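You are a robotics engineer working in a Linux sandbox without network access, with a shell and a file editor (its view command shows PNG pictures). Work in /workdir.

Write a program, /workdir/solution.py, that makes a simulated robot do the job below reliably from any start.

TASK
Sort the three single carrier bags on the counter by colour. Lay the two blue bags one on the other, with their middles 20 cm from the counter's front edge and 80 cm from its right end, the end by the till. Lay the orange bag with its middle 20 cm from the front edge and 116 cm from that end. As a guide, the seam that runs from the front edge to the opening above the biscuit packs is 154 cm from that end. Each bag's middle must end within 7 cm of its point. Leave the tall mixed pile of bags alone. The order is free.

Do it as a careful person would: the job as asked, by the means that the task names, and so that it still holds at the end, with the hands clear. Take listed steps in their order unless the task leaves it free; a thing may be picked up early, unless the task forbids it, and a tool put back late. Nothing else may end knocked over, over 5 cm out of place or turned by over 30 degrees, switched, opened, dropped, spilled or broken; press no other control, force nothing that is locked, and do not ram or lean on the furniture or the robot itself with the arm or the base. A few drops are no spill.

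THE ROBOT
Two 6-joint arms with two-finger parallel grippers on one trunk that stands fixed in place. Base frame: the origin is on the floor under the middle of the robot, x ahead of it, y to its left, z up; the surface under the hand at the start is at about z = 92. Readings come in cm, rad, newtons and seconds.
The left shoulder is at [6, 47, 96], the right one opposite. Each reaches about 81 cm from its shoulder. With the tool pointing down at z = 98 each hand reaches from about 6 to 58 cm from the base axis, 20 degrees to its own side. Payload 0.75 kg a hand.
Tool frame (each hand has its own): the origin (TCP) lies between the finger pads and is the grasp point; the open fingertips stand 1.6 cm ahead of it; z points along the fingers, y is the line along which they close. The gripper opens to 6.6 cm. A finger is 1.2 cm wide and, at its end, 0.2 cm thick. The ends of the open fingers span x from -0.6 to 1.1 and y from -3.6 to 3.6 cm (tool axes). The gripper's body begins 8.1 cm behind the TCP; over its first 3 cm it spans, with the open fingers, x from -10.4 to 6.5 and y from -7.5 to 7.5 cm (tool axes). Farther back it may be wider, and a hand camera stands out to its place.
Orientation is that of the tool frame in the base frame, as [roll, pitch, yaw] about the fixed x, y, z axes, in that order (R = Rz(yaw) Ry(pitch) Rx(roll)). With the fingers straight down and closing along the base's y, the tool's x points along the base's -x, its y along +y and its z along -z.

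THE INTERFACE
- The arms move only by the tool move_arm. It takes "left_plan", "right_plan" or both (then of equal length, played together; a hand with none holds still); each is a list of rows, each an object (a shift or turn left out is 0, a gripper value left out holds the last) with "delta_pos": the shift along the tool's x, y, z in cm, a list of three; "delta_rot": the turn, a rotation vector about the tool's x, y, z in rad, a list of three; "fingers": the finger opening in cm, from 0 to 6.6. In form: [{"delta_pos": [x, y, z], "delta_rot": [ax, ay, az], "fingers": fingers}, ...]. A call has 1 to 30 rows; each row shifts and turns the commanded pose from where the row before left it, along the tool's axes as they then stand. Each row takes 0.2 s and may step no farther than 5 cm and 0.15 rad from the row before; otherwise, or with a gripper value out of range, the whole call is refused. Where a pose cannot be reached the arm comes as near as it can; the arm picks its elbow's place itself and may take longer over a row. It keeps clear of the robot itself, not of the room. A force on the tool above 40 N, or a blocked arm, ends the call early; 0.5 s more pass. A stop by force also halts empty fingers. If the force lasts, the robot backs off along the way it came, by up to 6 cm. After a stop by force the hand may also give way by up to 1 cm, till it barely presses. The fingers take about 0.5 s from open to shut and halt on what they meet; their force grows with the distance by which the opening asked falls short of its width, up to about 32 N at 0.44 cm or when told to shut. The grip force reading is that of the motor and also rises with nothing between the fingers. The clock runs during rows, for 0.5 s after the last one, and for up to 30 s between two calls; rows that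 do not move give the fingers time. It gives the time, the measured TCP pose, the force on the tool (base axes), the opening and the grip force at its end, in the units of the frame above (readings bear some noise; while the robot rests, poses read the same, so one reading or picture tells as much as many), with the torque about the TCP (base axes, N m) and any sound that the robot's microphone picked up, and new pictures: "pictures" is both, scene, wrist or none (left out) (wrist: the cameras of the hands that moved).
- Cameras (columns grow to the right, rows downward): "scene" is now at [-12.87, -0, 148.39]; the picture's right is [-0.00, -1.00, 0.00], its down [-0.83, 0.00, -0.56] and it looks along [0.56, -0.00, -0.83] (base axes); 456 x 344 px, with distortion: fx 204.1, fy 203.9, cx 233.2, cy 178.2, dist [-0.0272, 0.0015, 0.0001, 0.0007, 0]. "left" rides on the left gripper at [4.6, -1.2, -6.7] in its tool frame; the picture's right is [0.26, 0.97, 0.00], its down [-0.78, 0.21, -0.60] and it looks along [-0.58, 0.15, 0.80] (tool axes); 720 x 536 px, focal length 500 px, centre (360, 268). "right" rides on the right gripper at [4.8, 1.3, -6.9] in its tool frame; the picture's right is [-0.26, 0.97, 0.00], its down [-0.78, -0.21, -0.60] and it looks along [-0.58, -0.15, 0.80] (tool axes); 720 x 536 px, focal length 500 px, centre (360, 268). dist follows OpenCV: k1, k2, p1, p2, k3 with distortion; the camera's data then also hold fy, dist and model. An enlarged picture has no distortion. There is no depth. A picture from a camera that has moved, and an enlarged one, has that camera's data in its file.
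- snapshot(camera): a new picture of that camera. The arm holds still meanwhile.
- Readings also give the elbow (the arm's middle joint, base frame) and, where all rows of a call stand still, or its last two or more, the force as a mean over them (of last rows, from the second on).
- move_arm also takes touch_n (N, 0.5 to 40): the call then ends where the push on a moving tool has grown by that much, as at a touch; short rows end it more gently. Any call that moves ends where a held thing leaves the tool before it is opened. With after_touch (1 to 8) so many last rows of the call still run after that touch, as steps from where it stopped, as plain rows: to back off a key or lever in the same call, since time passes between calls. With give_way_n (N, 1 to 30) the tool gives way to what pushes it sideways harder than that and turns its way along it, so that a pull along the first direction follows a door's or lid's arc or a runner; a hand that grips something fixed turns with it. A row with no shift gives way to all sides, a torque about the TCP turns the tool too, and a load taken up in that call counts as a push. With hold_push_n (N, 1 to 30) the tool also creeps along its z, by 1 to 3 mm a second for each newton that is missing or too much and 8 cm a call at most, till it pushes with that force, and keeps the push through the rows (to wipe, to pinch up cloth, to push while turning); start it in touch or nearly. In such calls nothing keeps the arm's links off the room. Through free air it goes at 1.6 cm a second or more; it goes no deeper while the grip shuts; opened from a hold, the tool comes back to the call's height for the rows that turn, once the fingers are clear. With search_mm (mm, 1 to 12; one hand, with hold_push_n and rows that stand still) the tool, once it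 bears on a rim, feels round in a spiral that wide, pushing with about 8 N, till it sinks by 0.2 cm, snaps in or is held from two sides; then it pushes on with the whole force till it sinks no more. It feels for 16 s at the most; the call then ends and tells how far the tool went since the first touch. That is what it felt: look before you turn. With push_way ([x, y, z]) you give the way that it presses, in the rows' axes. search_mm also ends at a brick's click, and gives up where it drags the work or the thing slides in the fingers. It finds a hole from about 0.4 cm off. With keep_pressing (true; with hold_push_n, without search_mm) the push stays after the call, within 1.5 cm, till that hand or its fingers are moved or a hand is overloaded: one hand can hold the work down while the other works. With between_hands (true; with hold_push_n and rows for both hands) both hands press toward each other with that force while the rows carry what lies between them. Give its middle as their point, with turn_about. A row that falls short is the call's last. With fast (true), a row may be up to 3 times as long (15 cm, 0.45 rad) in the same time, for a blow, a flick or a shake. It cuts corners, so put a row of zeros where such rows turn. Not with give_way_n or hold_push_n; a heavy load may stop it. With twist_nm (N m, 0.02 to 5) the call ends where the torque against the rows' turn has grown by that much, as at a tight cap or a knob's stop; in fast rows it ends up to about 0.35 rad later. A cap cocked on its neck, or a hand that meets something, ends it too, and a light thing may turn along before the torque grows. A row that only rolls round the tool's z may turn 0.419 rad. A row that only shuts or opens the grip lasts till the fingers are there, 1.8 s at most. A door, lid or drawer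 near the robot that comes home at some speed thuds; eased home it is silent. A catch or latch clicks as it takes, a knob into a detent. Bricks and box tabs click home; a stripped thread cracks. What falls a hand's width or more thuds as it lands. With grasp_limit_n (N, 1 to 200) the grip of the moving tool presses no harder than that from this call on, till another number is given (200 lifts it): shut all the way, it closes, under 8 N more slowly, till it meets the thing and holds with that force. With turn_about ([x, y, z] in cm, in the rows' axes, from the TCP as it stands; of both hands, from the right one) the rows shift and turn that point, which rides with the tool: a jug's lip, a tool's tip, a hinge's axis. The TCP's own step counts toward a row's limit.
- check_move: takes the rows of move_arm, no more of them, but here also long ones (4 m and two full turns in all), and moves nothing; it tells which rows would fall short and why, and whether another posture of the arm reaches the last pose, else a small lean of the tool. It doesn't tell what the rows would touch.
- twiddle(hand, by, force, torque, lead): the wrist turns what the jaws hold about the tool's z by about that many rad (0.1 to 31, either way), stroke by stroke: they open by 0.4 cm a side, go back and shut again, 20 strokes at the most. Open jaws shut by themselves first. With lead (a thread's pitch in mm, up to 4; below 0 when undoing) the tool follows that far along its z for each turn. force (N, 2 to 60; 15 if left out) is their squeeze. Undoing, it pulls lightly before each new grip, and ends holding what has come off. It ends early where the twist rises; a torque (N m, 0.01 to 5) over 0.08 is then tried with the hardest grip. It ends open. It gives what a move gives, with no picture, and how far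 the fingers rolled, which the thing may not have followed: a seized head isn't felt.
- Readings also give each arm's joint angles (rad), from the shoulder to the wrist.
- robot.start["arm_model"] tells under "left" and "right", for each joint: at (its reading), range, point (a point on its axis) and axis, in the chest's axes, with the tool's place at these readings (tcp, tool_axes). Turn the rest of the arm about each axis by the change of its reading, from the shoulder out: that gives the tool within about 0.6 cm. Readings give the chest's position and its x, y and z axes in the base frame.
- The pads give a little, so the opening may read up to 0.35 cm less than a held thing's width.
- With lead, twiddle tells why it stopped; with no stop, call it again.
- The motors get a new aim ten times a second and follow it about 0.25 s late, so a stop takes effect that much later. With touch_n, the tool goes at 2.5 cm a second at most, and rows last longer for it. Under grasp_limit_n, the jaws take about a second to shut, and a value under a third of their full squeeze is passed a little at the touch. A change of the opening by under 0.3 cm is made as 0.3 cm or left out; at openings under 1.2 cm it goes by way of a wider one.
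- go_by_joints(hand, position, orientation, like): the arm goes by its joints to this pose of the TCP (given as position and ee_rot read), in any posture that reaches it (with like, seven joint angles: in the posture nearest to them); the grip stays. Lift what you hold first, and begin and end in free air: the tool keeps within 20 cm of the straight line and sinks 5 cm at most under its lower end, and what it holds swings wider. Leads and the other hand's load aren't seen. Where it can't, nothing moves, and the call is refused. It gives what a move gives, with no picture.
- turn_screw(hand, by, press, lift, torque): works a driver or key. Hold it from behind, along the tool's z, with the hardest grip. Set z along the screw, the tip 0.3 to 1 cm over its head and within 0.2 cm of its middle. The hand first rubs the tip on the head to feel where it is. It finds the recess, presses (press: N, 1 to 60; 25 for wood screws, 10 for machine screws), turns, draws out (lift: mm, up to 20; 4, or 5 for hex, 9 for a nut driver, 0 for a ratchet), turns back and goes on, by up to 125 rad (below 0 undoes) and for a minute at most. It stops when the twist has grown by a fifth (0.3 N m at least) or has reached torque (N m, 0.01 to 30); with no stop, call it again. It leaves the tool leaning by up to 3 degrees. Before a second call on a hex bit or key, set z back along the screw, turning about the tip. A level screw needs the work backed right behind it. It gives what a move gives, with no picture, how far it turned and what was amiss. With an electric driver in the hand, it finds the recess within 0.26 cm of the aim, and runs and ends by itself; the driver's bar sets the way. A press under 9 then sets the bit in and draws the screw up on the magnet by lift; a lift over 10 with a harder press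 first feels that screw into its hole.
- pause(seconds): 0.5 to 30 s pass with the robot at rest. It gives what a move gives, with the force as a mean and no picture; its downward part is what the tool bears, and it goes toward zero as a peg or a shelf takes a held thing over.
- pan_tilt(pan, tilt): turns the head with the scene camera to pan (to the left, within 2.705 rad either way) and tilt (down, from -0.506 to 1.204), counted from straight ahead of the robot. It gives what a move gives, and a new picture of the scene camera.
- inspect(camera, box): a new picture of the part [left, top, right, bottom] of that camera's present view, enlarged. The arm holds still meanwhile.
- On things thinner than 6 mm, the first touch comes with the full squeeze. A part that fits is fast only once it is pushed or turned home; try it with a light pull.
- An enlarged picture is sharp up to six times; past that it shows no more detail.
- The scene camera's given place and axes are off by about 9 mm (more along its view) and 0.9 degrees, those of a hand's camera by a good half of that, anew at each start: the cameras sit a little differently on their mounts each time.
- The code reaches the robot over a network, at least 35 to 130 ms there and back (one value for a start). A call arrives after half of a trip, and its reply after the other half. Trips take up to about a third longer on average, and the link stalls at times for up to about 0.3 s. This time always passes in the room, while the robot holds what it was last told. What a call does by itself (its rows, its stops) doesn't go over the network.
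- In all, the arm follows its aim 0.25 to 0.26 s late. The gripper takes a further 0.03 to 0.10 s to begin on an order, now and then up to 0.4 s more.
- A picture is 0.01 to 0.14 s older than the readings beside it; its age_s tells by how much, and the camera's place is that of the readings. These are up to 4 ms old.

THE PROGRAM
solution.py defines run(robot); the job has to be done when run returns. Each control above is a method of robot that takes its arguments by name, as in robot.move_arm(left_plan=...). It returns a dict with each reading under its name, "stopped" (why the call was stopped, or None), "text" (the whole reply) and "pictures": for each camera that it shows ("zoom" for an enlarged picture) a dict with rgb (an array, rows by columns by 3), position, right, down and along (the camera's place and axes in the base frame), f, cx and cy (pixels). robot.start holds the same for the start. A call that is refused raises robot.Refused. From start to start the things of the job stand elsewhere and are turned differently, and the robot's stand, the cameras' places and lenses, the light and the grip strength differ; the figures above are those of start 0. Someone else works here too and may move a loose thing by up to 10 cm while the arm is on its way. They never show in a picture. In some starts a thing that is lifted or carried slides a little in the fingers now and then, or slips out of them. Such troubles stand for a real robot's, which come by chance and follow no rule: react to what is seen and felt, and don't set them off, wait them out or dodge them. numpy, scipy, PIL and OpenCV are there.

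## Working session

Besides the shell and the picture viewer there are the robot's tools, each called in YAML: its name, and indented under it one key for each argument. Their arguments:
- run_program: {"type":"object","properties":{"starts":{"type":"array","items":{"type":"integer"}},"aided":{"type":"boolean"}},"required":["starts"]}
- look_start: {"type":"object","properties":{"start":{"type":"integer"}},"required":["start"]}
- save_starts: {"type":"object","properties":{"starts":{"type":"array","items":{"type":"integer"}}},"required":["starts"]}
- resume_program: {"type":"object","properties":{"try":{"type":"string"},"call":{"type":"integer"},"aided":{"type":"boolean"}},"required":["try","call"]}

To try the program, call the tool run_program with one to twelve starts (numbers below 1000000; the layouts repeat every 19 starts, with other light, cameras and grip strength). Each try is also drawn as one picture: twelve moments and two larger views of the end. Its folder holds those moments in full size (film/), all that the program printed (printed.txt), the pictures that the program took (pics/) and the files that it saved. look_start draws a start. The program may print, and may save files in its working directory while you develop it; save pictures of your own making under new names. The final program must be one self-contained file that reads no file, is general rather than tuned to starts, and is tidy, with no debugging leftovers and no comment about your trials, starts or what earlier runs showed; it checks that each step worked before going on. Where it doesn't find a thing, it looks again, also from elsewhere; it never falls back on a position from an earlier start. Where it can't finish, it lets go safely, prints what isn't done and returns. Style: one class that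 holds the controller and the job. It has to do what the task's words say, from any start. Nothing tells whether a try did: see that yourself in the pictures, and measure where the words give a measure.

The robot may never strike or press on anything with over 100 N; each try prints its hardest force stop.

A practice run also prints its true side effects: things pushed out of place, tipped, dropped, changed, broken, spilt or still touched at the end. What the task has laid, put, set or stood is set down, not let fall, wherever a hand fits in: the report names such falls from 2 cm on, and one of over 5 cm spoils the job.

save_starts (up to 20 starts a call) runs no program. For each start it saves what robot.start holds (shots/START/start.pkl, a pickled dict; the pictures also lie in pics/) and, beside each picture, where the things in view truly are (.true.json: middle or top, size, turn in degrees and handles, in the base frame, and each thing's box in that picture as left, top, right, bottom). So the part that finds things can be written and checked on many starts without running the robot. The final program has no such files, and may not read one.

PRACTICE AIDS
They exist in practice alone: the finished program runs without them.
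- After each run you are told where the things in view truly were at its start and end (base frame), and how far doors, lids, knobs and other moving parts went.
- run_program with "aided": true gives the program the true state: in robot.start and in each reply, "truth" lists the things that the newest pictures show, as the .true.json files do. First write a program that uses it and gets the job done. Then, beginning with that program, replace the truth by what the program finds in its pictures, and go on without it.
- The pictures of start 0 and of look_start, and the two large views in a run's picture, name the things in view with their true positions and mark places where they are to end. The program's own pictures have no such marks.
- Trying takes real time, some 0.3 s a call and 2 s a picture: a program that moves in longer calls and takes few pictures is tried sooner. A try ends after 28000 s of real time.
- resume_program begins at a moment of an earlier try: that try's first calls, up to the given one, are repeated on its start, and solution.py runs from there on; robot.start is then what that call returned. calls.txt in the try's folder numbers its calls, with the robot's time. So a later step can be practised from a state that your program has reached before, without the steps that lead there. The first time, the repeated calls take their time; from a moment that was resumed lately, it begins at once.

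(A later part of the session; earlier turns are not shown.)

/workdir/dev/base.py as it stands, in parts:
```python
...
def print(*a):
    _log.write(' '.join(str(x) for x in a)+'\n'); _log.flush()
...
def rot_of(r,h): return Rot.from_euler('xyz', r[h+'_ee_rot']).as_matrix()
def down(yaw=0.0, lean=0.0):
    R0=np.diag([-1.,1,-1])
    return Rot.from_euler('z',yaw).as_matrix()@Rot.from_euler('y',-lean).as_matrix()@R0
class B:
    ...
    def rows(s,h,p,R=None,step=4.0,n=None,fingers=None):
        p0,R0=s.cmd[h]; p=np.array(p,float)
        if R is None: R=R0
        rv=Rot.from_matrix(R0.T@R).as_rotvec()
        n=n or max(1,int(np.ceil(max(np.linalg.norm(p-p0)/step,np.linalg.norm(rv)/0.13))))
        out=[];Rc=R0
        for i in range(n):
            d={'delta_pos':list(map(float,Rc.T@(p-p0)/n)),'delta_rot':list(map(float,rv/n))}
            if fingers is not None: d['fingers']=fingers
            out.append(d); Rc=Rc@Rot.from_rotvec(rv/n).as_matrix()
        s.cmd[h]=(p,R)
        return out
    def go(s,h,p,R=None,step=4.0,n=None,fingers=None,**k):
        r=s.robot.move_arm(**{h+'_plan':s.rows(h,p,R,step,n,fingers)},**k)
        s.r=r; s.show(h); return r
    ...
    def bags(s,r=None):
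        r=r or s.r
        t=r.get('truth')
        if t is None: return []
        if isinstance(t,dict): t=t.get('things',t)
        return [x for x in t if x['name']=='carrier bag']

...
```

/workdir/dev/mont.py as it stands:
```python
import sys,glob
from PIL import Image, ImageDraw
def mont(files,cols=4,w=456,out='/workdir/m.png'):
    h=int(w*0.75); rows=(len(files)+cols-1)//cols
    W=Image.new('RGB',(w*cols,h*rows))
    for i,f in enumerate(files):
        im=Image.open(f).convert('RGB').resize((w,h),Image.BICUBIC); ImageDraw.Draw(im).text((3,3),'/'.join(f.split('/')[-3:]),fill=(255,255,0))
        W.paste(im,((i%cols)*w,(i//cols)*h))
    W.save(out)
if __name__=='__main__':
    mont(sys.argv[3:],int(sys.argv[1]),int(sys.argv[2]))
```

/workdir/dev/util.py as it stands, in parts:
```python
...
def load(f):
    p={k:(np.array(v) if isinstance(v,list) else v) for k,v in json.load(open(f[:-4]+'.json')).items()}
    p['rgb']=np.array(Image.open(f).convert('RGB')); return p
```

```bash
cd /workdir; cat >> dev/base.py <<'EOF'
def Rx(a): return Rot.from_euler('x',a).as_matrix()
class E(B):
    quiet=True
    def show(s,h):
        if s.r['stopped']:
            if not getattr(s,'told',0): print('STOP',s.r['stopped']); s.told=1
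            s.cmd[h]=(np.array(s.r[h+'_position']),rot_of(s.r,h))
        if not s.quiet: B.show(s,h)
    def roll(s,h,R0): return np.degrees(Rot.from_matrix(R0.T@rot_of(s.r,h)).as_rotvec()[0])
    def z(s,h): return s.r[h+'_position'][2]
    def bag(s,xy): return min(s.bags(),key=lambda x:np.linalg.norm(np.array(x['centre'][:2])-xy))
    def level(s,h,xy,R0,zc,bias=0,op=6.6):
        s.go(h,[*xy,98],R0@Rx(np.radians(-5)),fingers=op)
        s.go(h,[*xy,zc],n=5); a=(s.roll(h,R0),s.z(h))
        s.go(h,[*xy,zc],R0@Rx(np.radians(4)),n=4); c=(s.roll(h,R0),s.z(h))
        lv=(a[0]+c[0])/2+(a[1]-c[1])/(2*0.0175*(op/2+0.15))
        off=(a[0]+5+c[0]-4)/2
        cm=lv-off+bias
        s.go(h,[*xy,zc],R0@Rx(np.radians(cm)),n=3)
        if abs(s.roll(h,R0)-lv-bias)>0.3:
            cm+=lv+bias-s.roll(h,R0); s.go(h,[*xy,zc],R0@Rx(np.radians(cm)),n=2)
        return 'lv %.1f got %.1f z %.2f %.2f %.2f Fz %.0f'%(lv,s.roll(h,R0),a[1],c[1],s.z(h),s.r[h+'_contact_force'][2])
    def trial(s,h,tag,xy,yaw,zc=92.5,bias=0,lean=0,pic='none',shut=None):
        R0=down(yaw,lean)
        s.go(h,[*s.cmd[h][0][:2],100],n=2)
        t=s.level(h,xy,R0,zc,bias)
        c0=np.array(s.bag(xy)['centre'])
        if shut: shut(s,h)
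        else: s.go(h,[*xy,zc],n=3,fingers=0,pictures=pic)
        o1=s.r[h+'_opening']; c1=np.array(s.bag(c0[:2])['centre'])
        r=s.go(h,[*xy,99],n=5,pictures=pic); o2=r[h+'_opening']
        if o2>0.1:
            s.go(h,[*xy,93],n=4); s.go(h,[*xy,93],n=3,fingers=6.6)
        s.go(h,[*xy,99],n=3)
        print(tag,t,'| op',o1,o2,'OK' if o2>0.1 and not r['stopped'] else 'FAIL','moved',(c1-c0).round(1)[:2],'top',s.bag(c0[:2])['top_z'])
def site(bag,edge,t,inset):
    c=np.array(bag['own_corners'])[:,:2]; a,b_=c[edge],c[(edge+1)%4]
    u=(b_-a)/np.linalg.norm(b_-a); n=np.array([-u[1],u[0]])
    return a+(b_-a)*t+n*inset, np.arctan2(n[1],n[0])
def fold(y):
    return (y+np.pi/2+0.3)%np.pi-np.pi/2-0.3+(np.pi if (y+np.pi/2+0.3)%np.pi-np.pi/2-0.3<-1.0 else 0)
EOF
cat dev/base.py > solution.py; cat >> solution.py <<'EOF'
def run(robot):
    b=E(robot); h='right'
    b.go('left',[25,45,115],down(0))
    b.r=robot.pan_tilt(pan=-0.4,tilt=0.85)
    T=sorted([x['centre'] for x in b.bags()],key=lambda c:c[1]); B2,B1=np.array(T[0][:2]),np.array(T[1][:2])
    # edges: 0 near, 1 right, 2 far, 3 left
    for tag,bg,e,t,ins,turn,zc in [('par15',B2,3,0.5,1.2,0,92.5),('par7',B1,0,0.5,1.2,0,93.3),('perp',B2,1,0.6,1.5,1,92.5),('perp7',B1,1,0.3,1.5,1,93.3),
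            ('par15',B2,0,0.5,1.2,0,92.5),('perp',B2,3,0.2,1.5,1,92.5),('par7',B2,1,0.25,1.2,0,93.3),('par15',B1,3,0.82,1.2,0,92.5)]:
        xy,yaw=site(b.bag(bg),e,t,ins)
        b.trial(h,tag+' e%d'%e,xy,fold(yaw+turn*np.pi/2),zc,pic='wrist')
EOF
```

```text
(no output)
```

run_program:
  starts: [4,0]
  aided: true

```text
start 4: the program crashed; ended at 3 s after 3 calls; force stops 0; side effects: none; picture: runs/009_start4/film.png
truly, at the start (base frame, cm): carrier bag middle [58.0, -4.0, 92.1], its own corners [[39.4, 10.7, 92.1], [39.4, -18.8, 92.1], [73.4, -18.8, 92.1], [73.4, 10.7, 92.1]], 100% lying open; packing counter top [64.0, -42.5, 92.0], turned -90.0 degrees; carrier bag middle [60.0, -39.0, 92.1], its own corners [[41.1, -24.6, 92.1], [41.6, -54.1, 92.1], [75.6, -53.5, 92.1], [75.1, -24.0, 92.1]], 100% lying open; carrier bag middle [43.0, -74.0, 92.1], its own corners [[24.0, -59.8, 92.1], [24.8, -89.3, 92.1], [58.8, -88.3, 92.1], [58.0, -58.8, 92.1]], 100% lying open; stationery drawer middle [34.2, -41.5, 82.8], slid to 0.0 (shut 0.0, open 25.0)
truly, at the end (base frame, cm): carrier bag middle [58.0, -4.0, 92.1], its own corners [[39.4, 10.7, 92.1], [39.4, -18.8, 92.1], [73.4, -18.8, 92.1], [73.4, 10.7, 92.1]], 100% lying open; packing counter top [64.0, -42.5, 92.0], turned -90.0 degrees; carrier bag middle [60.0, -39.0, 92.1], its own corners [[41.1, -24.6, 92.1], [41.6, -54.1, 92.1], [75.6, -53.5, 92.1], [75.1, -24.0, 92.1]], 100% lying open; carrier bag middle [43.0, -74.0, 92.1], its own corners [[24.0, -59.8, 92.1], [24.8, -89.3, 92.1], [58.8, -88.3, 92.1], [58.0, -58.8, 92.1]], 100% lying open; stationery drawer middle [34.2, -41.5, 82.8], slid to 0.0 (shut 0.0, open 25.0)
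truly, parts that move: stationery drawer slides from 0 (shut) to 250 (open) mm: 0 at the start, 0 to 0 on the way, 0 at the end
Traceback (most recent call last):
  File "solution.py", line 113, in run
    b.trial(h,tag+' e%d'%e,xy,fold(yaw+turn*np.pi/2),zc,pic='wrist')
    ~~~~~~~^^^^^^^^^^^^^^^^^^^^^^^^^^^^^^^^^^^^^^^^^^^^^^^^^^^^^^^^^
  File "solution.py", line 87, in trial
    s.go(h,[*s.cmd[h][0][:2],100],n=2)
    ~~~~^^^^^^^^^^^^^^^^^^^^^^^^^^^^^^
  File "solution.py", line 29, in go
    r=s.robot.move_arm(**{h+'_plan':s.rows(h,p,R,step,n,fingers)},**k)
Refused: row 1 steps farther than a row can; nothing moved

start 0: the program crashed; ended at 4 s after 3 calls; force stops 0; side effects: none; picture: runs/009_start0/film.png
truly, at the start (base frame, cm): carrier bag middle [58.0, 6.0, 92.1], its own corners [[39.4, 20.7, 92.1], [39.4, -8.8, 92.1], [73.4, -8.8, 92.1], [73.4, 20.7, 92.1]], 100% lying open; packing counter top [64.0, -32.5, 92.0], turned -90.0 degrees; carrier bag middle [60.0, -29.0, 92.1], its own corners [[41.1, -14.6, 92.1], [41.6, -44.1, 92.1], [75.6, -43.5, 92.1], [75.1, -14.0, 92.1]], 100% lying open; carrier bag middle [43.0, -64.0, 92.1], its own corners [[24.0, -49.8, 92.1], [24.8, -79.3, 92.1], [58.8, -78.3, 92.1], [58.0, -48.8, 92.1]], 100% lying open; spares drawer middle [34.2, 14.0, 82.8], slid to 0.0 (shut 0.0, open 25.0); stationery drawer middle [34.2, -31.5, 82.8], slid to 0.0 (shut 0.0, open 25.0)
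truly, at the end (base frame, cm): carrier bag middle [58.0, 6.0, 92.1], its own corners [[39.4, 20.7, 92.1], [39.4, -8.8, 92.1], [73.4, -8.8, 92.1], [73.4, 20.7, 92.1]], 100% lying open; packing counter top [64.0, -32.5, 92.0], turned -90.0 degrees; carrier bag middle [60.0, -29.0, 92.1], its own corners [[41.1, -14.6, 92.1], [41.6, -44.1, 92.1], [75.6, -43.5, 92.1], [75.1, -14.0, 92.1]], 100% lying open; carrier bag middle [43.0, -64.0, 92.1], its own corners [[24.0, -49.8, 92.1], [24.8, -79.3, 92.1], [58.8, -78.3, 92.1], [58.0, -48.8, 92.1]], 100% lying open; stationery drawer middle [34.2, -31.5, 82.8], slid to 0.0 (shut 0.0, open 25.0)
truly, parts that move: spares drawer slides from 0 (shut) to 250 (open) mm: 0 at the start, 0 to 0 on the way, 0 at the end; stationery drawer slides from 0 (shut) to 250 (open) mm: 0 at the start, 0 to 0 on the way, 0 at the end
Traceback (most recent call last):
  File "solution.py", line 113, in run
    b.trial(h,tag+' e%d'%e,xy,fold(yaw+turn*np.pi/2),zc,pic='wrist')
    ~~~~~~~^^^^^^^^^^^^^^^^^^^^^^^^^^^^^^^^^^^^^^^^^^^^^^^^^^^^^^^^^
  File "solution.py", line 87, in trial
    s.go(h,[*s.cmd[h][0][:2],100],n=2)
    ~~~~^^^^^^^^^^^^^^^^^^^^^^^^^^^^^^
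  File "solution.py", line 29, in go
    r=s.robot.move_arm(**{h+'_plan':s.rows(h,p,R,step,n,fingers)},**k)
Refused: row 1 steps farther than a row can; nothing moved
```

```bash
cd /workdir; for d in $(ls -d runs/* | tail -2); do cut -c1-300 $d/log.txt; done; python3 dev/mont.py 4 360 $(ls $d/pics/*right.png | tail -n +2)
```

```text
Traceback (most recent call last):
    fh = fp.fileno()
         ^^^^^^^^^
AttributeError: '_idat' object has no attribute 'fileno'

During handling of the above exception, another exception occurred:

Traceback (most recent call last):
  File "/workdir/dev/mont.py", line 11, in <module>
    mont(sys.argv[3:],int(sys.argv[1]),int(sys.argv[2]))
    ~~~~^^^^^^^^^^^^^^^^^^^^^^^^^^^^^^^^^^^^^^^^^^^^^^^^
  File "/workdir/dev/mont.py", line 9, in mont
    W.save(out)
    ~~~~~~^^^^^
ValueError: cannot write empty image
```

View /workdir/m.png

```bash
cd /workdir; sed -i 's/n=n or max(1,int(np.ceil(max(np.linalg.norm(p-p0)\/step,np.linalg.norm(rv)\/0.13))))/n=max(n or 1,int(np.ceil(max(np.linalg.norm(p-p0)\/step,np.linalg.norm(rv)\/0.13))))/' dev/base.py solution.py; grep -n "n=max(n or 1" solution.py
```

```text
20:        n=max(n or 1,int(np.ceil(max(np.linalg.norm(p-p0)/step,np.linalg.norm(rv)/0.13))))
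```

run_program:
  starts: [4,0]
  aided: true

```text
start 4: the program ran to its end; ended at 145 s after 80 calls; force stops 3, the hardest at 40 N; side effects: none; picture: runs/010_start4/film.png
truly, at the start (base frame, cm): carrier bag middle [58.0, -4.0, 92.1], its own corners [[39.4, 10.7, 92.1], [39.4, -18.8, 92.1], [73.4, -18.8, 92.1], [73.4, 10.7, 92.1]], 100% lying open; packing counter top [64.0, -42.5, 92.0], turned -90.0 degrees; carrier bag middle [60.0, -39.0, 92.1], its own corners [[41.1, -24.6, 92.1], [41.6, -54.1, 92.1], [75.6, -53.5, 92.1], [75.1, -24.0, 92.1]], 100% lying open; carrier bag middle [43.0, -74.0, 92.1], its own corners [[24.0, -59.8, 92.1], [24.8, -89.3, 92.1], [58.8, -88.3, 92.1], [58.0, -58.8, 92.1]], 100% lying open; stationery drawer middle [34.2, -41.5, 82.8], slid to 0.0 (shut 0.0, open 25.0)
truly, at the end (base frame, cm): carrier bag middle [58.0, -4.0, 92.1], its own corners [[39.4, 10.7, 92.1], [39.4, -18.8, 92.1], [73.4, -18.8, 92.1], [73.4, 10.7, 92.1]], 100% lying open; packing counter top [64.0, -42.5, 92.0], turned -90.0 degrees; carrier bag middle [61.0, -37.1, 92.1], its own corners [[43.8, -22.2, 92.1], [42.3, -51.3, 92.1], [76.0, -52.2, 92.1], [76.6, -22.7, 92.1]], 100% lying open; carrier bag middle [39.3, -75.3, 92.2], its own corners [[16.1, -72.1, 92.0], [31.4, -95.1, 92.1], [59.5, -81.2, 92.1], [44.6, -55.8, 92.1]], 100% lying open; stationery drawer middle [34.2, -41.5, 82.8], slid to 0.0 (shut 0.0, open 25.0); spares drawer middle [34.2, 4.0, 82.8], slid to 0.0 (shut 0.0, open 25.0); marker pen middle [87.0, -26.2, 92.9], turned -90.0 degrees
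truly, parts that move: stationery drawer slides from 0 (shut) to 250 (open) mm: 0 at the start, 0 to 0 on the way, 0 at the end; cleaning drawer slides from 0 (shut) to 250 (open) mm: 0 at the start, 0 to 0 on the way, 0 at the end; spares drawer slides from 0 (shut) to 250 (open) mm: 0 at the start, 0 to 0 on the way, 0 at the end

start 0: the program ran to its end; ended at 148 s after 77 calls; force stops 1, the hardest at 40 N; side effects: none; picture: runs/010_start0/film.png
truly, at the start (base frame, cm): carrier bag middle [58.0, 6.0, 92.1], its own corners [[39.4, 20.7, 92.1], [39.4, -8.8, 92.1], [73.4, -8.8, 92.1], [73.4, 20.7, 92.1]], 100% lying open; packing counter top [64.0, -32.5, 92.0], turned -90.0 degrees; carrier bag middle [60.0, -29.0, 92.1], its own corners [[41.1, -14.6, 92.1], [41.6, -44.1, 92.1], [75.6, -43.5, 92.1], [75.1, -14.0, 92.1]], 100% lying open; carrier bag middle [43.0, -64.0, 92.1], its own corners [[24.0, -49.8, 92.1], [24.8, -79.3, 92.1], [58.8, -78.3, 92.1], [58.0, -48.8, 92.1]], 100% lying open; spares drawer middle [34.2, 14.0, 82.8], slid to 0.0 (shut 0.0, open 25.0); stationery drawer middle [34.2, -31.5, 82.8], slid to 0.0 (shut 0.0, open 25.0)
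truly, at the end (base frame, cm): carrier bag middle [58.0, 6.2, 92.1], its own corners [[39.2, 20.7, 92.1], [39.5, -8.8, 92.1], [73.5, -8.5, 92.1], [73.2, 21.0, 92.1]], 100% lying open; packing counter top [64.0, -32.5, 92.0], turned -90.0 degrees; carrier bag middle [55.7, -25.7, 92.1], its own corners [[35.2, -15.9, 92.1], [41.3, -42.3, 92.1], [73.5, -37.3, 92.1], [67.7, -8.7, 92.1]], 100% lying open; carrier bag middle [36.1, -66.8, 92.2], its own corners [[13.5, -73.3, 91.3], [37.8, -89.1, 92.1], [56.3, -63.9, 92.1], [33.0, -46.2, 92.1]], 100% lying open; stationery drawer middle [34.2, -31.5, 82.8], slid to 0.0 (shut 0.0, open 25.0); spares drawer middle [34.2, 14.0, 82.8], slid to 0.0 (shut 0.0, open 25.0); marker pen middle [87.0, -12.9, 92.9], turned -90.0 degrees
truly, parts that move: spares drawer slides from 0 (shut) to 250 (open) mm: 0 at the start, 0 to 0 on the way, 0 at the end; stationery drawer slides from 0 (shut) to 250 (open) mm: 0 at the start, 0 to 0 on the way, 0 at the end; cleaning drawer slides from 0 (shut) to 250 (open) mm: 0 at the start, 0 to 0 on the way, 0 at the end
```

```bash
cd /workdir; for d in $(ls -d runs/* | tail -2); do cut -c1-300 $d/log.txt; done; python3 dev/mont.py 4 360 $(ls $d/pics/*right.png | tail -n +2)
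```

```text
par15 e3 lv 0.9 got 1.0 z 93.91 93.96 93.74 Fz 9 | op 0.0 0.0 FAIL moved [-1.7  0. ] top 92.1
par7 e0 lv 0.1 got 0.3 z 94.06 93.92 93.74 Fz 12 | op 0.28 0.26 OK moved [-3.5  3. ] top 93.4
perp e1 lv -0.5 got -0.2 z 93.91 93.93 93.73 Fz 8 | op 0.32 0.3 OK moved [-4.8 -6.6] top 93.7
perp7 e1 lv -0.6 got -0.8 z 93.95 93.94 93.78 Fz 2 | op 0.0 0.0 FAIL moved [-0.2  1.3] top 93.4
STOP stopped in row 4 (right hand): the force on the tool passed its limit at 40 N (the readings are from after the stop); the commanded pose is now the measured one
par15 e0 lv -0.1 got 0.3 z 93.91 93.92 93.78 Fz 8 | op 0.0 0.0 FAIL moved [-1.5  1.1] top 93.7
perp e3 lv 2.1 got 2.2 z 93.81 93.80 93.66 Fz 15 | op 1.54 0.0 FAIL moved [0.9 0.8] top 93.7
par7 e1 lv -0.7 got -0.4 z 93.95 93.90 93.73 Fz 4 | op 0.0 0.0 FAIL moved [0.3 0.9] top 93.9
par15 e3 lv 1.0 got 1.1 z 93.99 94.00 93.76 Fz 8 | op 0.0 0.0 FAIL moved [-2.3  0.1] top 93.4
STOP stopped in row 4 (right hand): the held thing left the tool; the commanded pose is now the measured one
par15 e3 lv -0.2 got -0.6 z 93.86 94.05 93.77 Fz 14 | op 0.46 0.0 FAIL moved [-0.5  0.3] top 92.1
par7 e0 lv -0.7 got -0.5 z 94.00 94.04 93.77 Fz 12 | op 0.0 0.0 FAIL moved [-0.2 -0.5] top 92.1
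perp e1 lv -2.2 got -2.5 z 93.85 94.10 93.82 Fz 5 | op 0.36 0.35 FAIL moved [-1.4 -3.5] top 93.4
perp7 e1 lv -2.4 got -2.3 z 93.67 94.10 93.76 Fz 16 | op 2.66 2.65 OK moved [-0.3 -0.6] top 92.1
par15 e0 lv -2.2 got -1.8 z 93.80 94.02 93.85 Fz 12 | op 1.96 0.24 OK moved [-2.4  2.6] top 93.5
perp e3 lv 0.4 got 0.4 z 93.85 93.91 93.72 Fz 13 | op 1.37 0.0 FAIL moved [0.4 0.2] top 93.5
par7 e1 lv 0.2 got 0.4 z 94.09 94.03 93.89 Fz -1 | op 0.0 0.0 FAIL moved [-1.  -1.2] top 93.6
par15 e3 lv -1.0 got -1.4 z 93.87 94.13 93.80 Fz 10 | op 0.45 0.0 FAIL moved [ 0.4 -0.3] top 92.1
```

View /workdir/m.png

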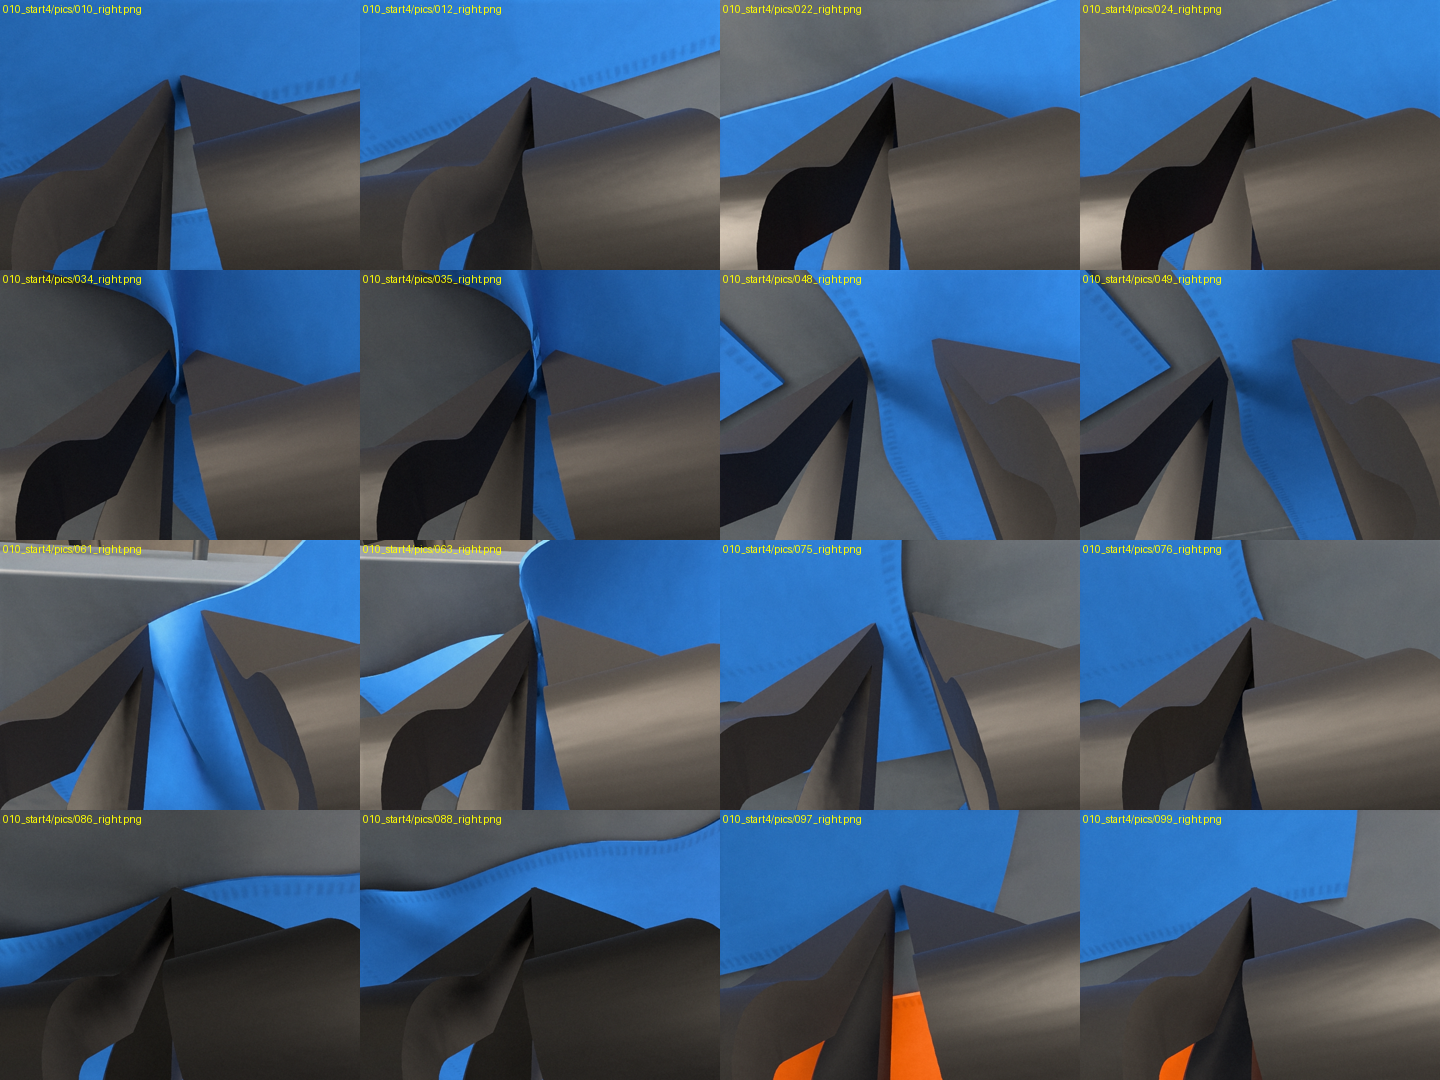

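```bash
cd /workdir; cat >> dev/base.py <<'EOF'
class E2(E):
    def F(s,h): return s.r[h+'_contact_force'][2]
    def press(s,h,F,R=None):
        k=12.
        for i in range(5):
            f0=s.F(h)
            if f0>F-2 and i: break
            p=s.cmd[h][0].copy(); dz=np.clip((F-f0)/k,0.15,0.7); p[2]-=dz
            s.go(h,p,R,n=2)
            k=max(10,(s.F(h)-f0)/dz)
    def level2(s,h,xy,R0,F,bias=0,op=6.6):
        s.go(h,[*xy,98],R0@Rx(np.radians(-4.5)),fingers=op)
        s.go(h,[*xy,93.3],n=5); s.press(h,15); zc=s.cmd[h][0][2]; a=(s.roll(h,R0),s.z(h))
        s.go(h,[*xy,zc],R0@Rx(np.radians(3.5)),n=4); c=(s.roll(h,R0),s.z(h))
        lv=(a[0]+c[0])/2+(a[1]-c[1])/(2*0.0175*(op/2+0.15))
        off=(a[0]+4.5+c[0]-3.5)/2
        cm=lv-off+bias
        s.go(h,[*xy,zc],R0@Rx(np.radians(cm)),n=3)
        s.press(h,F)
        if abs(s.roll(h,R0)-lv-bias)>0.3:
            cm+=lv+bias-s.roll(h,R0); s.go(h,s.cmd[h][0],R0@Rx(np.radians(cm)),n=2)
        return 'lv %.1f got %.1f z %.2f %.2f %.2f Fz %.0f'%(lv,s.roll(h,R0),a[1],c[1],s.z(h),s.F(h))
    def trial2(s,h,tag,xy,yaw,inward,F,mode,pic='none',ang=15,w=2.8):
        R0=down(yaw)
        s.go(h,[*s.cmd[h][0][:2],100],n=2)
        t=s.level2(h,xy,R0,F)
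        c0=np.array(s.bag(xy)['centre']); p,R=s.cmd[h]; ops=[]
        if mode=='thumb':
            s.go(h,p,n=4,fingers=w,pictures=pic); ops.append(s.r[h+'_opening'])
            sg=np.sign(R[:2,1]@inward); tip=np.array([0,sg*ops[0]/2,1.6])
            R2=R@Rx(sg*np.radians(ang)); p2=p+R@tip-R2@tip+[0,0,0.3]
            s.go(h,p2,R2,n=4,pictures=pic); ops.append(s.r[h+'_opening']); ops.append('F%.0f'%s.F(h))
        s.go(h,s.cmd[h][0],n=3,fingers=0,pictures=pic); ops.append(s.r[h+'_opening'])
        c1=np.array(s.bag(c0[:2])['centre'])
        r=s.go(h,[*xy,99],n=5,pictures=pic); o2=r[h+'_opening']
        if o2>0.1:
            s.go(h,[*xy,94],R0,n=4); s.go(h,[*xy,94],n=3,fingers=6.6)
        s.go(h,[*xy,99],n=3)
        print(tag,t,'| op',ops,o2,'OK' if o2>0.1 and not r['stopped'] else 'FAIL','moved',(c1-c0).round(1)[:2],'top',s.bag(c0[:2])['top_z'])
EOF
cat dev/base.py > solution.py; cat >> solution.py <<'EOF'
def run(robot):
    b=E2(robot); h='right'
    b.go('left',[25,45,115],down(0))
    b.r=robot.pan_tilt(pan=-0.4,tilt=0.85)
    T=sorted([x['centre'] for x in b.bags()],key=lambda c:c[1]); B2,B1=np.array(T[0][:2]),np.array(T[1][:2])
    for k,(mode,bg,e,t,ins,F) in enumerate([('thumb',B2,3,0.5,1.0,22),('thumb',B1,0,0.5,1.0,22),('thumb',B2,1,0.6,1.0,22),('par',B1,1,0.3,3,28),
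            ('thumb',B1,3,0.8,1.0,22),('par',B2,3,0.2,3,28),('par',B2,1,0.3,3,28),('thumb',B2,2,0.2,1.0,22)]):
        xy,yaw=site(b.bag(bg),e,t,ins)
        b.trial2(h,mode+' e%d'%e,xy,fold(yaw+(mode=='thumb')*np.pi/2),np.array([np.cos(yaw),np.sin(yaw)]),F,mode,pic='wrist' if k<3 else 'none')
EOF
```

```text
(no output)
```

run_program:
  starts: [4,0]
  aided: true

```text
start 4: the program ran to its end; ended at 191 s after 114 calls; force stops 0; side effects: none; picture: runs/011_start4/film.png
truly, at the start (base frame, cm): carrier bag middle [58.0, -4.0, 92.1], its own corners [[39.4, 10.7, 92.1], [39.4, -18.8, 92.1], [73.4, -18.8, 92.1], [73.4, 10.7, 92.1]], 100% lying open; packing counter top [64.0, -42.5, 92.0], turned -90.0 degrees; carrier bag middle [60.0, -39.0, 92.1], its own corners [[41.1, -24.6, 92.1], [41.6, -54.1, 92.1], [75.6, -53.5, 92.1], [75.1, -24.0, 92.1]], 100% lying open; carrier bag middle [43.0, -74.0, 92.1], its own corners [[24.0, -59.8, 92.1], [24.8, -89.3, 92.1], [58.8, -88.3, 92.1], [58.0, -58.8, 92.1]], 100% lying open; stationery drawer middle [34.2, -41.5, 82.8], slid to 0.0 (shut 0.0, open 25.0)
truly, at the end (base frame, cm): carrier bag middle [57.9, -3.9, 92.1], its own corners [[39.5, 11.1, 92.1], [39.2, -18.4, 92.1], [73.2, -18.8, 92.1], [73.5, 10.7, 92.1]], 100% lying open; packing counter top [64.0, -42.5, 92.0], turned -90.0 degrees; carrier bag middle [55.4, -47.0, 92.1], its own corners [[53.4, -23.8, 92.1], [33.9, -43.7, 92.1], [54.8, -68.1, 92.3], [76.5, -48.1, 92.1]], 100% lying open; carrier bag middle [53.1, -75.1, 92.2], its own corners [[31.0, -69.0, 92.1], [42.8, -94.8, 92.1], [72.1, -83.5, 92.1], [61.4, -56.8, 92.1]], 100% lying open; cleaning drawer middle [34.2, -87.0, 82.8], slid to 0.0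 (shut 0.0, open 25.0); vacuum flask middle [70.0, -98.0, 104.6], turned -70.0 degrees; flask cup middle [70.0, -98.0, 115.2], turned -70.0 degrees; mug middle [68.0, -111.0, 96.7], turned -120.0 degrees; drink carton middle [83.0, -96.0, 97.2], turned -87.0 degrees; drink carton middle [81.8, -104.5, 97.2], turned -96.0 degrees
truly, parts that move: stationery drawer slides from 0 (shut) to 250 (open) mm: 0 at the start, 0 to 0 on the way, 0 at the end; cleaning drawer slides from 0 (shut) to 250 (open) mm: 0 at the start, 0 to 0 on the way, 0 at the end; spares drawer slides from 0 (shut) to 250 (open) mm: 0 at the start, 0 to 0 on the way, 0 at the end

start 0: the program ran to its end; ended at 168 s after 110 calls; force stops 0; side effects: none; picture: runs/011_start0/film.png
truly, at the start (base frame, cm): carrier bag middle [58.0, 6.0, 92.1], its own corners [[39.4, 20.7, 92.1], [39.4, -8.8, 92.1], [73.4, -8.8, 92.1], [73.4, 20.7, 92.1]], 100% lying open; packing counter top [64.0, -32.5, 92.0], turned -90.0 degrees; carrier bag middle [60.0, -29.0, 92.1], its own corners [[41.1, -14.6, 92.1], [41.6, -44.1, 92.1], [75.6, -43.5, 92.1], [75.1, -14.0, 92.1]], 100% lying open; carrier bag middle [43.0, -64.0, 92.1], its own corners [[24.0, -49.8, 92.1], [24.8, -79.3, 92.1], [58.8, -78.3, 92.1], [58.0, -48.8, 92.1]], 100% lying open; spares drawer middle [34.2, 14.0, 82.8], slid to 0.0 (shut 0.0, open 25.0); stationery drawer middle [34.2, -31.5, 82.8], slid to 0.0 (shut 0.0, open 25.0)
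truly, at the end (base frame, cm): carrier bag middle [58.0, 6.0, 92.1], its own corners [[39.4, 20.7, 92.1], [39.4, -8.8, 92.1], [73.4, -8.8, 92.1], [73.4, 20.7, 92.1]], 100% lying open; packing counter top [64.0, -32.5, 92.0], turned -90.0 degrees; carrier bag middle [57.9, -28.0, 92.1], its own corners [[42.2, -10.3, 92.1], [37.4, -39.1, 92.1], [70.3, -45.2, 92.1], [75.6, -16.2, 92.1]], 100% lying open; carrier bag middle [53.4, -57.1, 92.2], its own corners [[30.8, -61.6, 92.1], [53.7, -80.1, 92.1], [73.8, -53.9, 92.1], [49.4, -38.1, 92.1]], 100% lying open; vacuum flask middle [70.0, -88.0, 104.6], turned -70.0 degrees; flask cup middle [70.0, -88.0, 115.2], turned -70.0 degrees; drink carton middle [83.0, -86.0, 97.2], turned -87.0 degrees; cleaning drawer middle [34.2, -77.0, 82.8], slid to 0.0 (shut 0.0, open 25.0); mug middle [68.0, -101.0, 96.7], turned -120.0 degrees; drink carton middle [93.0, -86.0, 97.2], turned -94.0 degrees; drink carton middle [91.8, -94.5, 97.2], turned -94.0 degrees
truly, parts that move: spares drawer slides from 0 (shut) to 250 (open) mm: 0 at the start, 0 to 0 on the way, 0 at the end; stationery drawer slides from 0 (shut) to 250 (open) mm: 0 at the start, 0 to 0 on the way, 0 at the end; cleaning drawer slides from 0 (shut) to 250 (open) mm: 0 at the start, 0 to 0 on the way, 0 at the end
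```

```bash
cd /workdir; for d in $(ls -d runs/* | tail -2); do cut -c1-300 $d/log.txt; done; python3 dev/mont.py 4 330 $(for d in $(ls -d runs/* | tail -2); do ls $d/pics/*right.png | tail -n +2; done)
```

```text
STOP stopped in row 4 (right hand): the held thing left the tool; the commanded pose is now the measured one
thumb e3 lv 1.6 got 1.8 z 94.00 93.69 93.65 Fz 23 | op [2.92, 2.78, 'F2', 0.18] 0.18 OK moved [7.5 6.4] top 92.6
thumb e0 lv 2.4 got 2.9 z 93.98 93.74 93.65 Fz 19 | op [2.48, 2.8, 'F8', 0.0] 0.0 FAIL moved [-2.8 -0.3] top 92.1
thumb e1 lv 1.2 got 1.6 z 94.17 93.84 93.77 Fz 8 | op [2.82, 2.66, 'F-1', 0.0] 0.0 FAIL moved [ 0.9 -1.7] top 92.6
par e1 lv 1.7 got 2.4 z 94.04 93.96 93.79 Fz 17 | op [0.0] 0.0 FAIL moved [ 0.2 -1.1] top 92.1
thumb e3 lv 0.9 got 1.0 z 94.05 93.79 93.67 Fz 22 | op [2.58, 2.82, 'F17', 0.0] 0.0 FAIL moved [0.  1.9] top 92.1
par e3 lv -0.5 got -0.8 z 94.04 93.85 93.73 Fz 28 | op [0.24] 0.24 OK moved [-2.6  0.7] top 94.7
par e1 lv -0.2 got -0.0 z 94.13 93.90 93.79 Fz 26 | op [0.36] 0.0 FAIL moved [1.8 1.2] top 94.7
thumb e2 lv -1.3 got -1.2 z 93.93 94.35 93.87 Fz 21 | op [2.8, 2.76, 'F16', 0.0] 0.0 FAIL moved [1.2 1.6] top 94.4
STOP stopped in row 4 (right hand): the held thing left the tool; the commanded pose is now the measured one
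thumb e3 lv 0.3 got 0.5 z 93.96 93.85 93.73 Fz 23 | op [2.95, 2.74, 'F0', 0.28] 0.22 OK moved [2.6 4.8] top 93.9
thumb e0 lv 0.4 got 0.7 z 93.85 93.90 93.75 Fz 16 | op [2.95, 2.86, 'F14', 0.39] 0.17 OK moved [-6.  -9.9] top 92.4
thumb e1 lv -1.0 got -0.5 z 93.86 94.09 93.85 Fz 12 | op [2.79, 2.79, 'F15', 0.0] 0.0 FAIL moved [ 2.  -2.8] top 93.7
par e1 lv -0.5 got -0.1 z 93.78 94.04 93.85 Fz 27 | op [0.45] 0.0 FAIL moved [ 0.4 -0.3] top 92.4
thumb e3 lv 1.7 got 1.7 z 94.09 93.74 93.73 Fz 22 | op [2.58, 2.72, 'F12', 0.0] 0.0 FAIL moved [0.7 1.2] top 92.4
par e3 lv 0.1 got 0.6 z 93.99 94.09 93.85 Fz 22 | op [0.06] 0.0 FAIL moved [0.7 0.4] top 92.4
par e1 lv 0.5 got 1.0 z 94.01 94.00 93.79 Fz 16 | op [0.0] 0.0 FAIL moved [1.3 0. ] top 93.5
thumb e2 lv 0.6 got 0.9 z 93.84 94.21 93.78 Fz 21 | op [2.67, 2.74, 'F14', 0.28] 0.29 OK moved [ 0.4 -2.6] top 93.6
```

View /workdir/m.png

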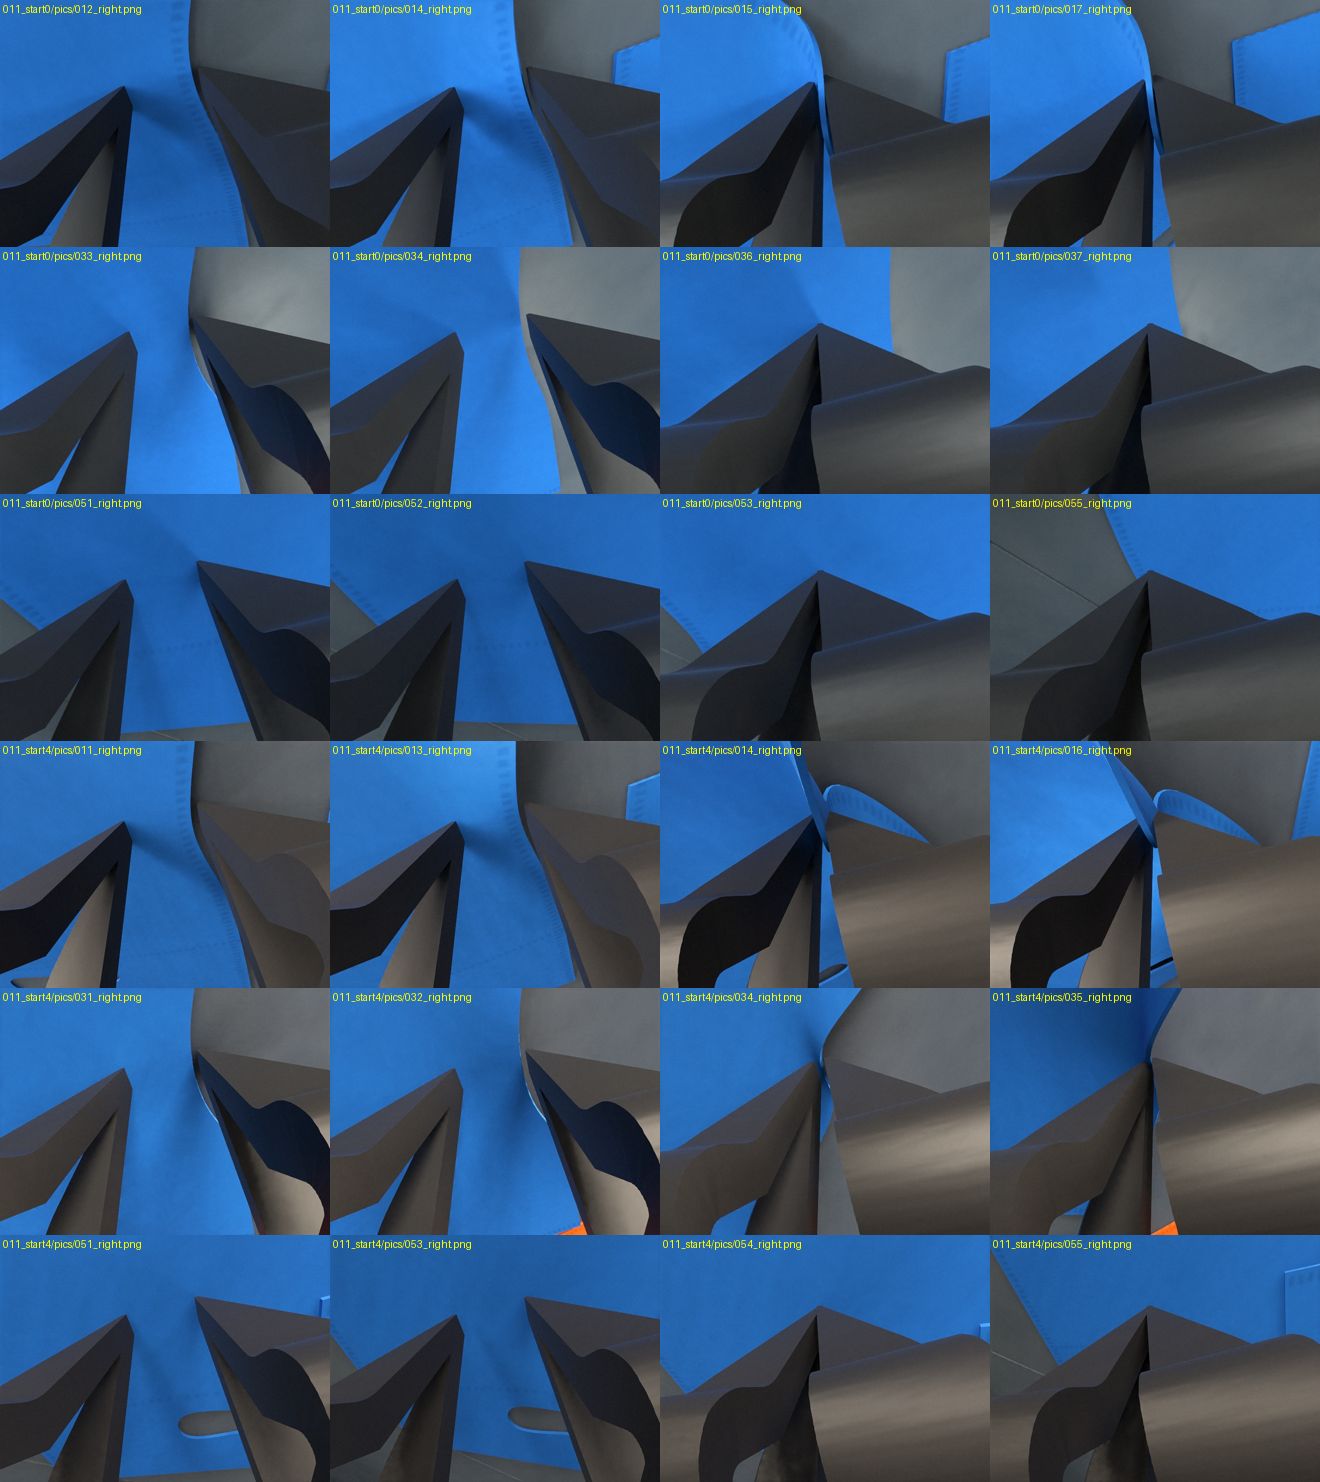

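```bash
cd /workdir; cat > dev/kin.py <<'EOF'
import numpy as np, pickle
from scipy.spatial.transform import Rotation as Rot
from scipy.optimize import least_squares
S=pickle.load(open('/workdir/shots/0/start.pkl','rb'))
def fk(h,q,pts=False):
    m=S['arm_model'][h]; R=np.eye(3); t=np.zeros(3); P=[]
    for a,p,q0,qi in zip(m['axis'],m['point'],m['at'],q):
        p=np.array(p); P.append(R@p+t+[0,0,96])
        Ri=Rot.from_rotvec(np.array(a)*(qi-q0)).as_matrix()
        t=t+R@(p-Ri@p); R=R@Ri
    out=(R@m['tcp']+t+[0,0,96],R@np.array(m['tool_axes']).T)
    return out+(P,) if pts else out
def ik(h,p,R,q0):
    rg=np.array(S['arm_model'][h]['range']); idx=[0,1,3,4,5,6]
    def full(x): q=np.zeros(7); q[idx]=x; return q
    def f(x):
        pp,RR=fk(h,full(x)); return np.r_[pp-p,20*Rot.from_matrix(RR@R.T).as_rotvec()]
    r=least_squares(f,np.clip(np.array(q0)[idx],rg[idx,0]+1e-3,rg[idx,1]-1e-3),bounds=(rg[idx,0],rg[idx,1]),max_nfev=40)
    return full(r.x),np.linalg.norm(r.fun)
def down(yaw=0.0, lean=0.0):
    return Rot.from_euler('z',yaw).as_matrix()@Rot.from_euler('y',-lean).as_matrix()@np.diag([-1.,1,-1])
def tilted(psi,th,sg):
    return Rot.from_euler('z',psi).as_matrix()@Rot.from_euler('y',-th).as_matrix()@down(sg*np.pi/2)
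def path(h,p0,R0,p1,R1,q,n=6):
    rv=Rot.from_matrix(R0.T@R1).as_rotvec(); e=0
    for i in range(1,n+1):
        q,ei=ik(h,np.array(p0)+(np.array(p1)-p0)*i/n,R0@Rot.from_rotvec(rv*i/n).as_matrix(),q); e=max(e,ei)
    return q,e
if __name__=='__main__':
    h='right'; p0,R0=fk(h,S['arm_model'][h]['at'])
    for y in (-56,-64,-72,-80):
        q1,e=path(h,p0,R0,[19,y,93],down(np.pi/2),S['arm_model'][h]['at'])
        print('y',y,'vertical',q1.round(2),round(e,1))
        for psi in (0,30,60):
            for th in (45,):
                q,e=path(h,np.array([19,y,93.]),down(np.pi/2),[19,y,93],tilted(np.radians(psi),np.radians(th),1),q1)
                P=fk(h,q,True)[2]
                print('   psi',psi,'th',th,q.round(2),'err',round(e,1),'elbow',P[3].round(0),'wrist',P[5].round(0))
EOF
python3 dev/kin.py
```

```text
y -56 vertical [-0.61 -0.6   0.    2.55 -0.    1.19 -2.18] 0.0
   psi 0 th 45 [-1.28 -0.99  0.    2.84  0.72  1.11 -3.05] err 3.2 elbow [ -0. -26. 117.] wrist [  8. -54. 109.]
   psi 30 th 45 [-0.93 -0.81  0.    2.69  0.55  1.14 -3.05] err 7.9 elbow [ -4. -33. 121.] wrist [ 13. -56. 112.]
   psi 60 th 45 [-0.6  -0.68  0.    2.58  0.37  1.23 -3.05] err 12.5 elbow [ -6. -39. 123.] wrist [ 18. -55. 113.]
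y -64 vertical [-0.92 -0.38  0.    2.4  -0.    1.12 -2.49] 0.0
   psi 0 th 45 [-1.28 -0.61  0.    2.63  0.66  0.97 -3.05] err 5.6 elbow [  2. -35. 124.] wrist [ 10. -61. 111.]
   psi 30 th 45 [-1.06 -0.45  0.    2.44  0.45  1.14 -3.05] err 10.7 elbow [  2. -40. 126.] wrist [ 16. -64. 113.]
   psi 60 th 45 [-0.8  -0.35  0.    2.33  0.26  1.26 -3.05] err 15.9 elbow [  3. -44. 126.] wrist [ 22. -63. 114.]
y -72 vertical [-1.09 -0.15  0.    2.19 -0.    1.1  -2.66] 0.0
   psi 0 th 45 [-1.35 -0.27  0.    2.34  0.61  0.99 -3.05] err 7.0 elbow [  5. -45. 126.] wrist [ 11. -70. 112.]
   psi 30 th 45 [-1.19 -0.12  0.    2.13  0.41  1.23 -3.05] err 12.3 elbow [  7. -49. 127.] wrist [ 17. -74. 114.]
   psi 60 th 45 [-1.   -0.02  0.    2.    0.23  1.39 -3.05] err 18.0 elbow [  9. -52. 126.] wrist [ 24. -75. 114.]
y -80 vertical [-1.2   0.07  0.    1.93 -0.    1.14 -2.77] 0.0
   psi 0 th 45 [-1.42  0.02  0.    2.02  0.6   1.08 -3.05] err 7.3 elbow [  7. -54. 126.] wrist [ 11. -80. 112.]
   psi 30 th 45 [-1.31  0.2   0.    1.74  0.44  1.41 -3.05] err 12.8 elbow [  9. -58. 124.] wrist [ 16. -85. 113.]
   psi 60 th 45 [-1.32  0.83  0.    0.82  0.67  2.2  -3.05] err 18.5 elbow [ 13. -72. 112.] wrist [  20. -101.  110.]
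```

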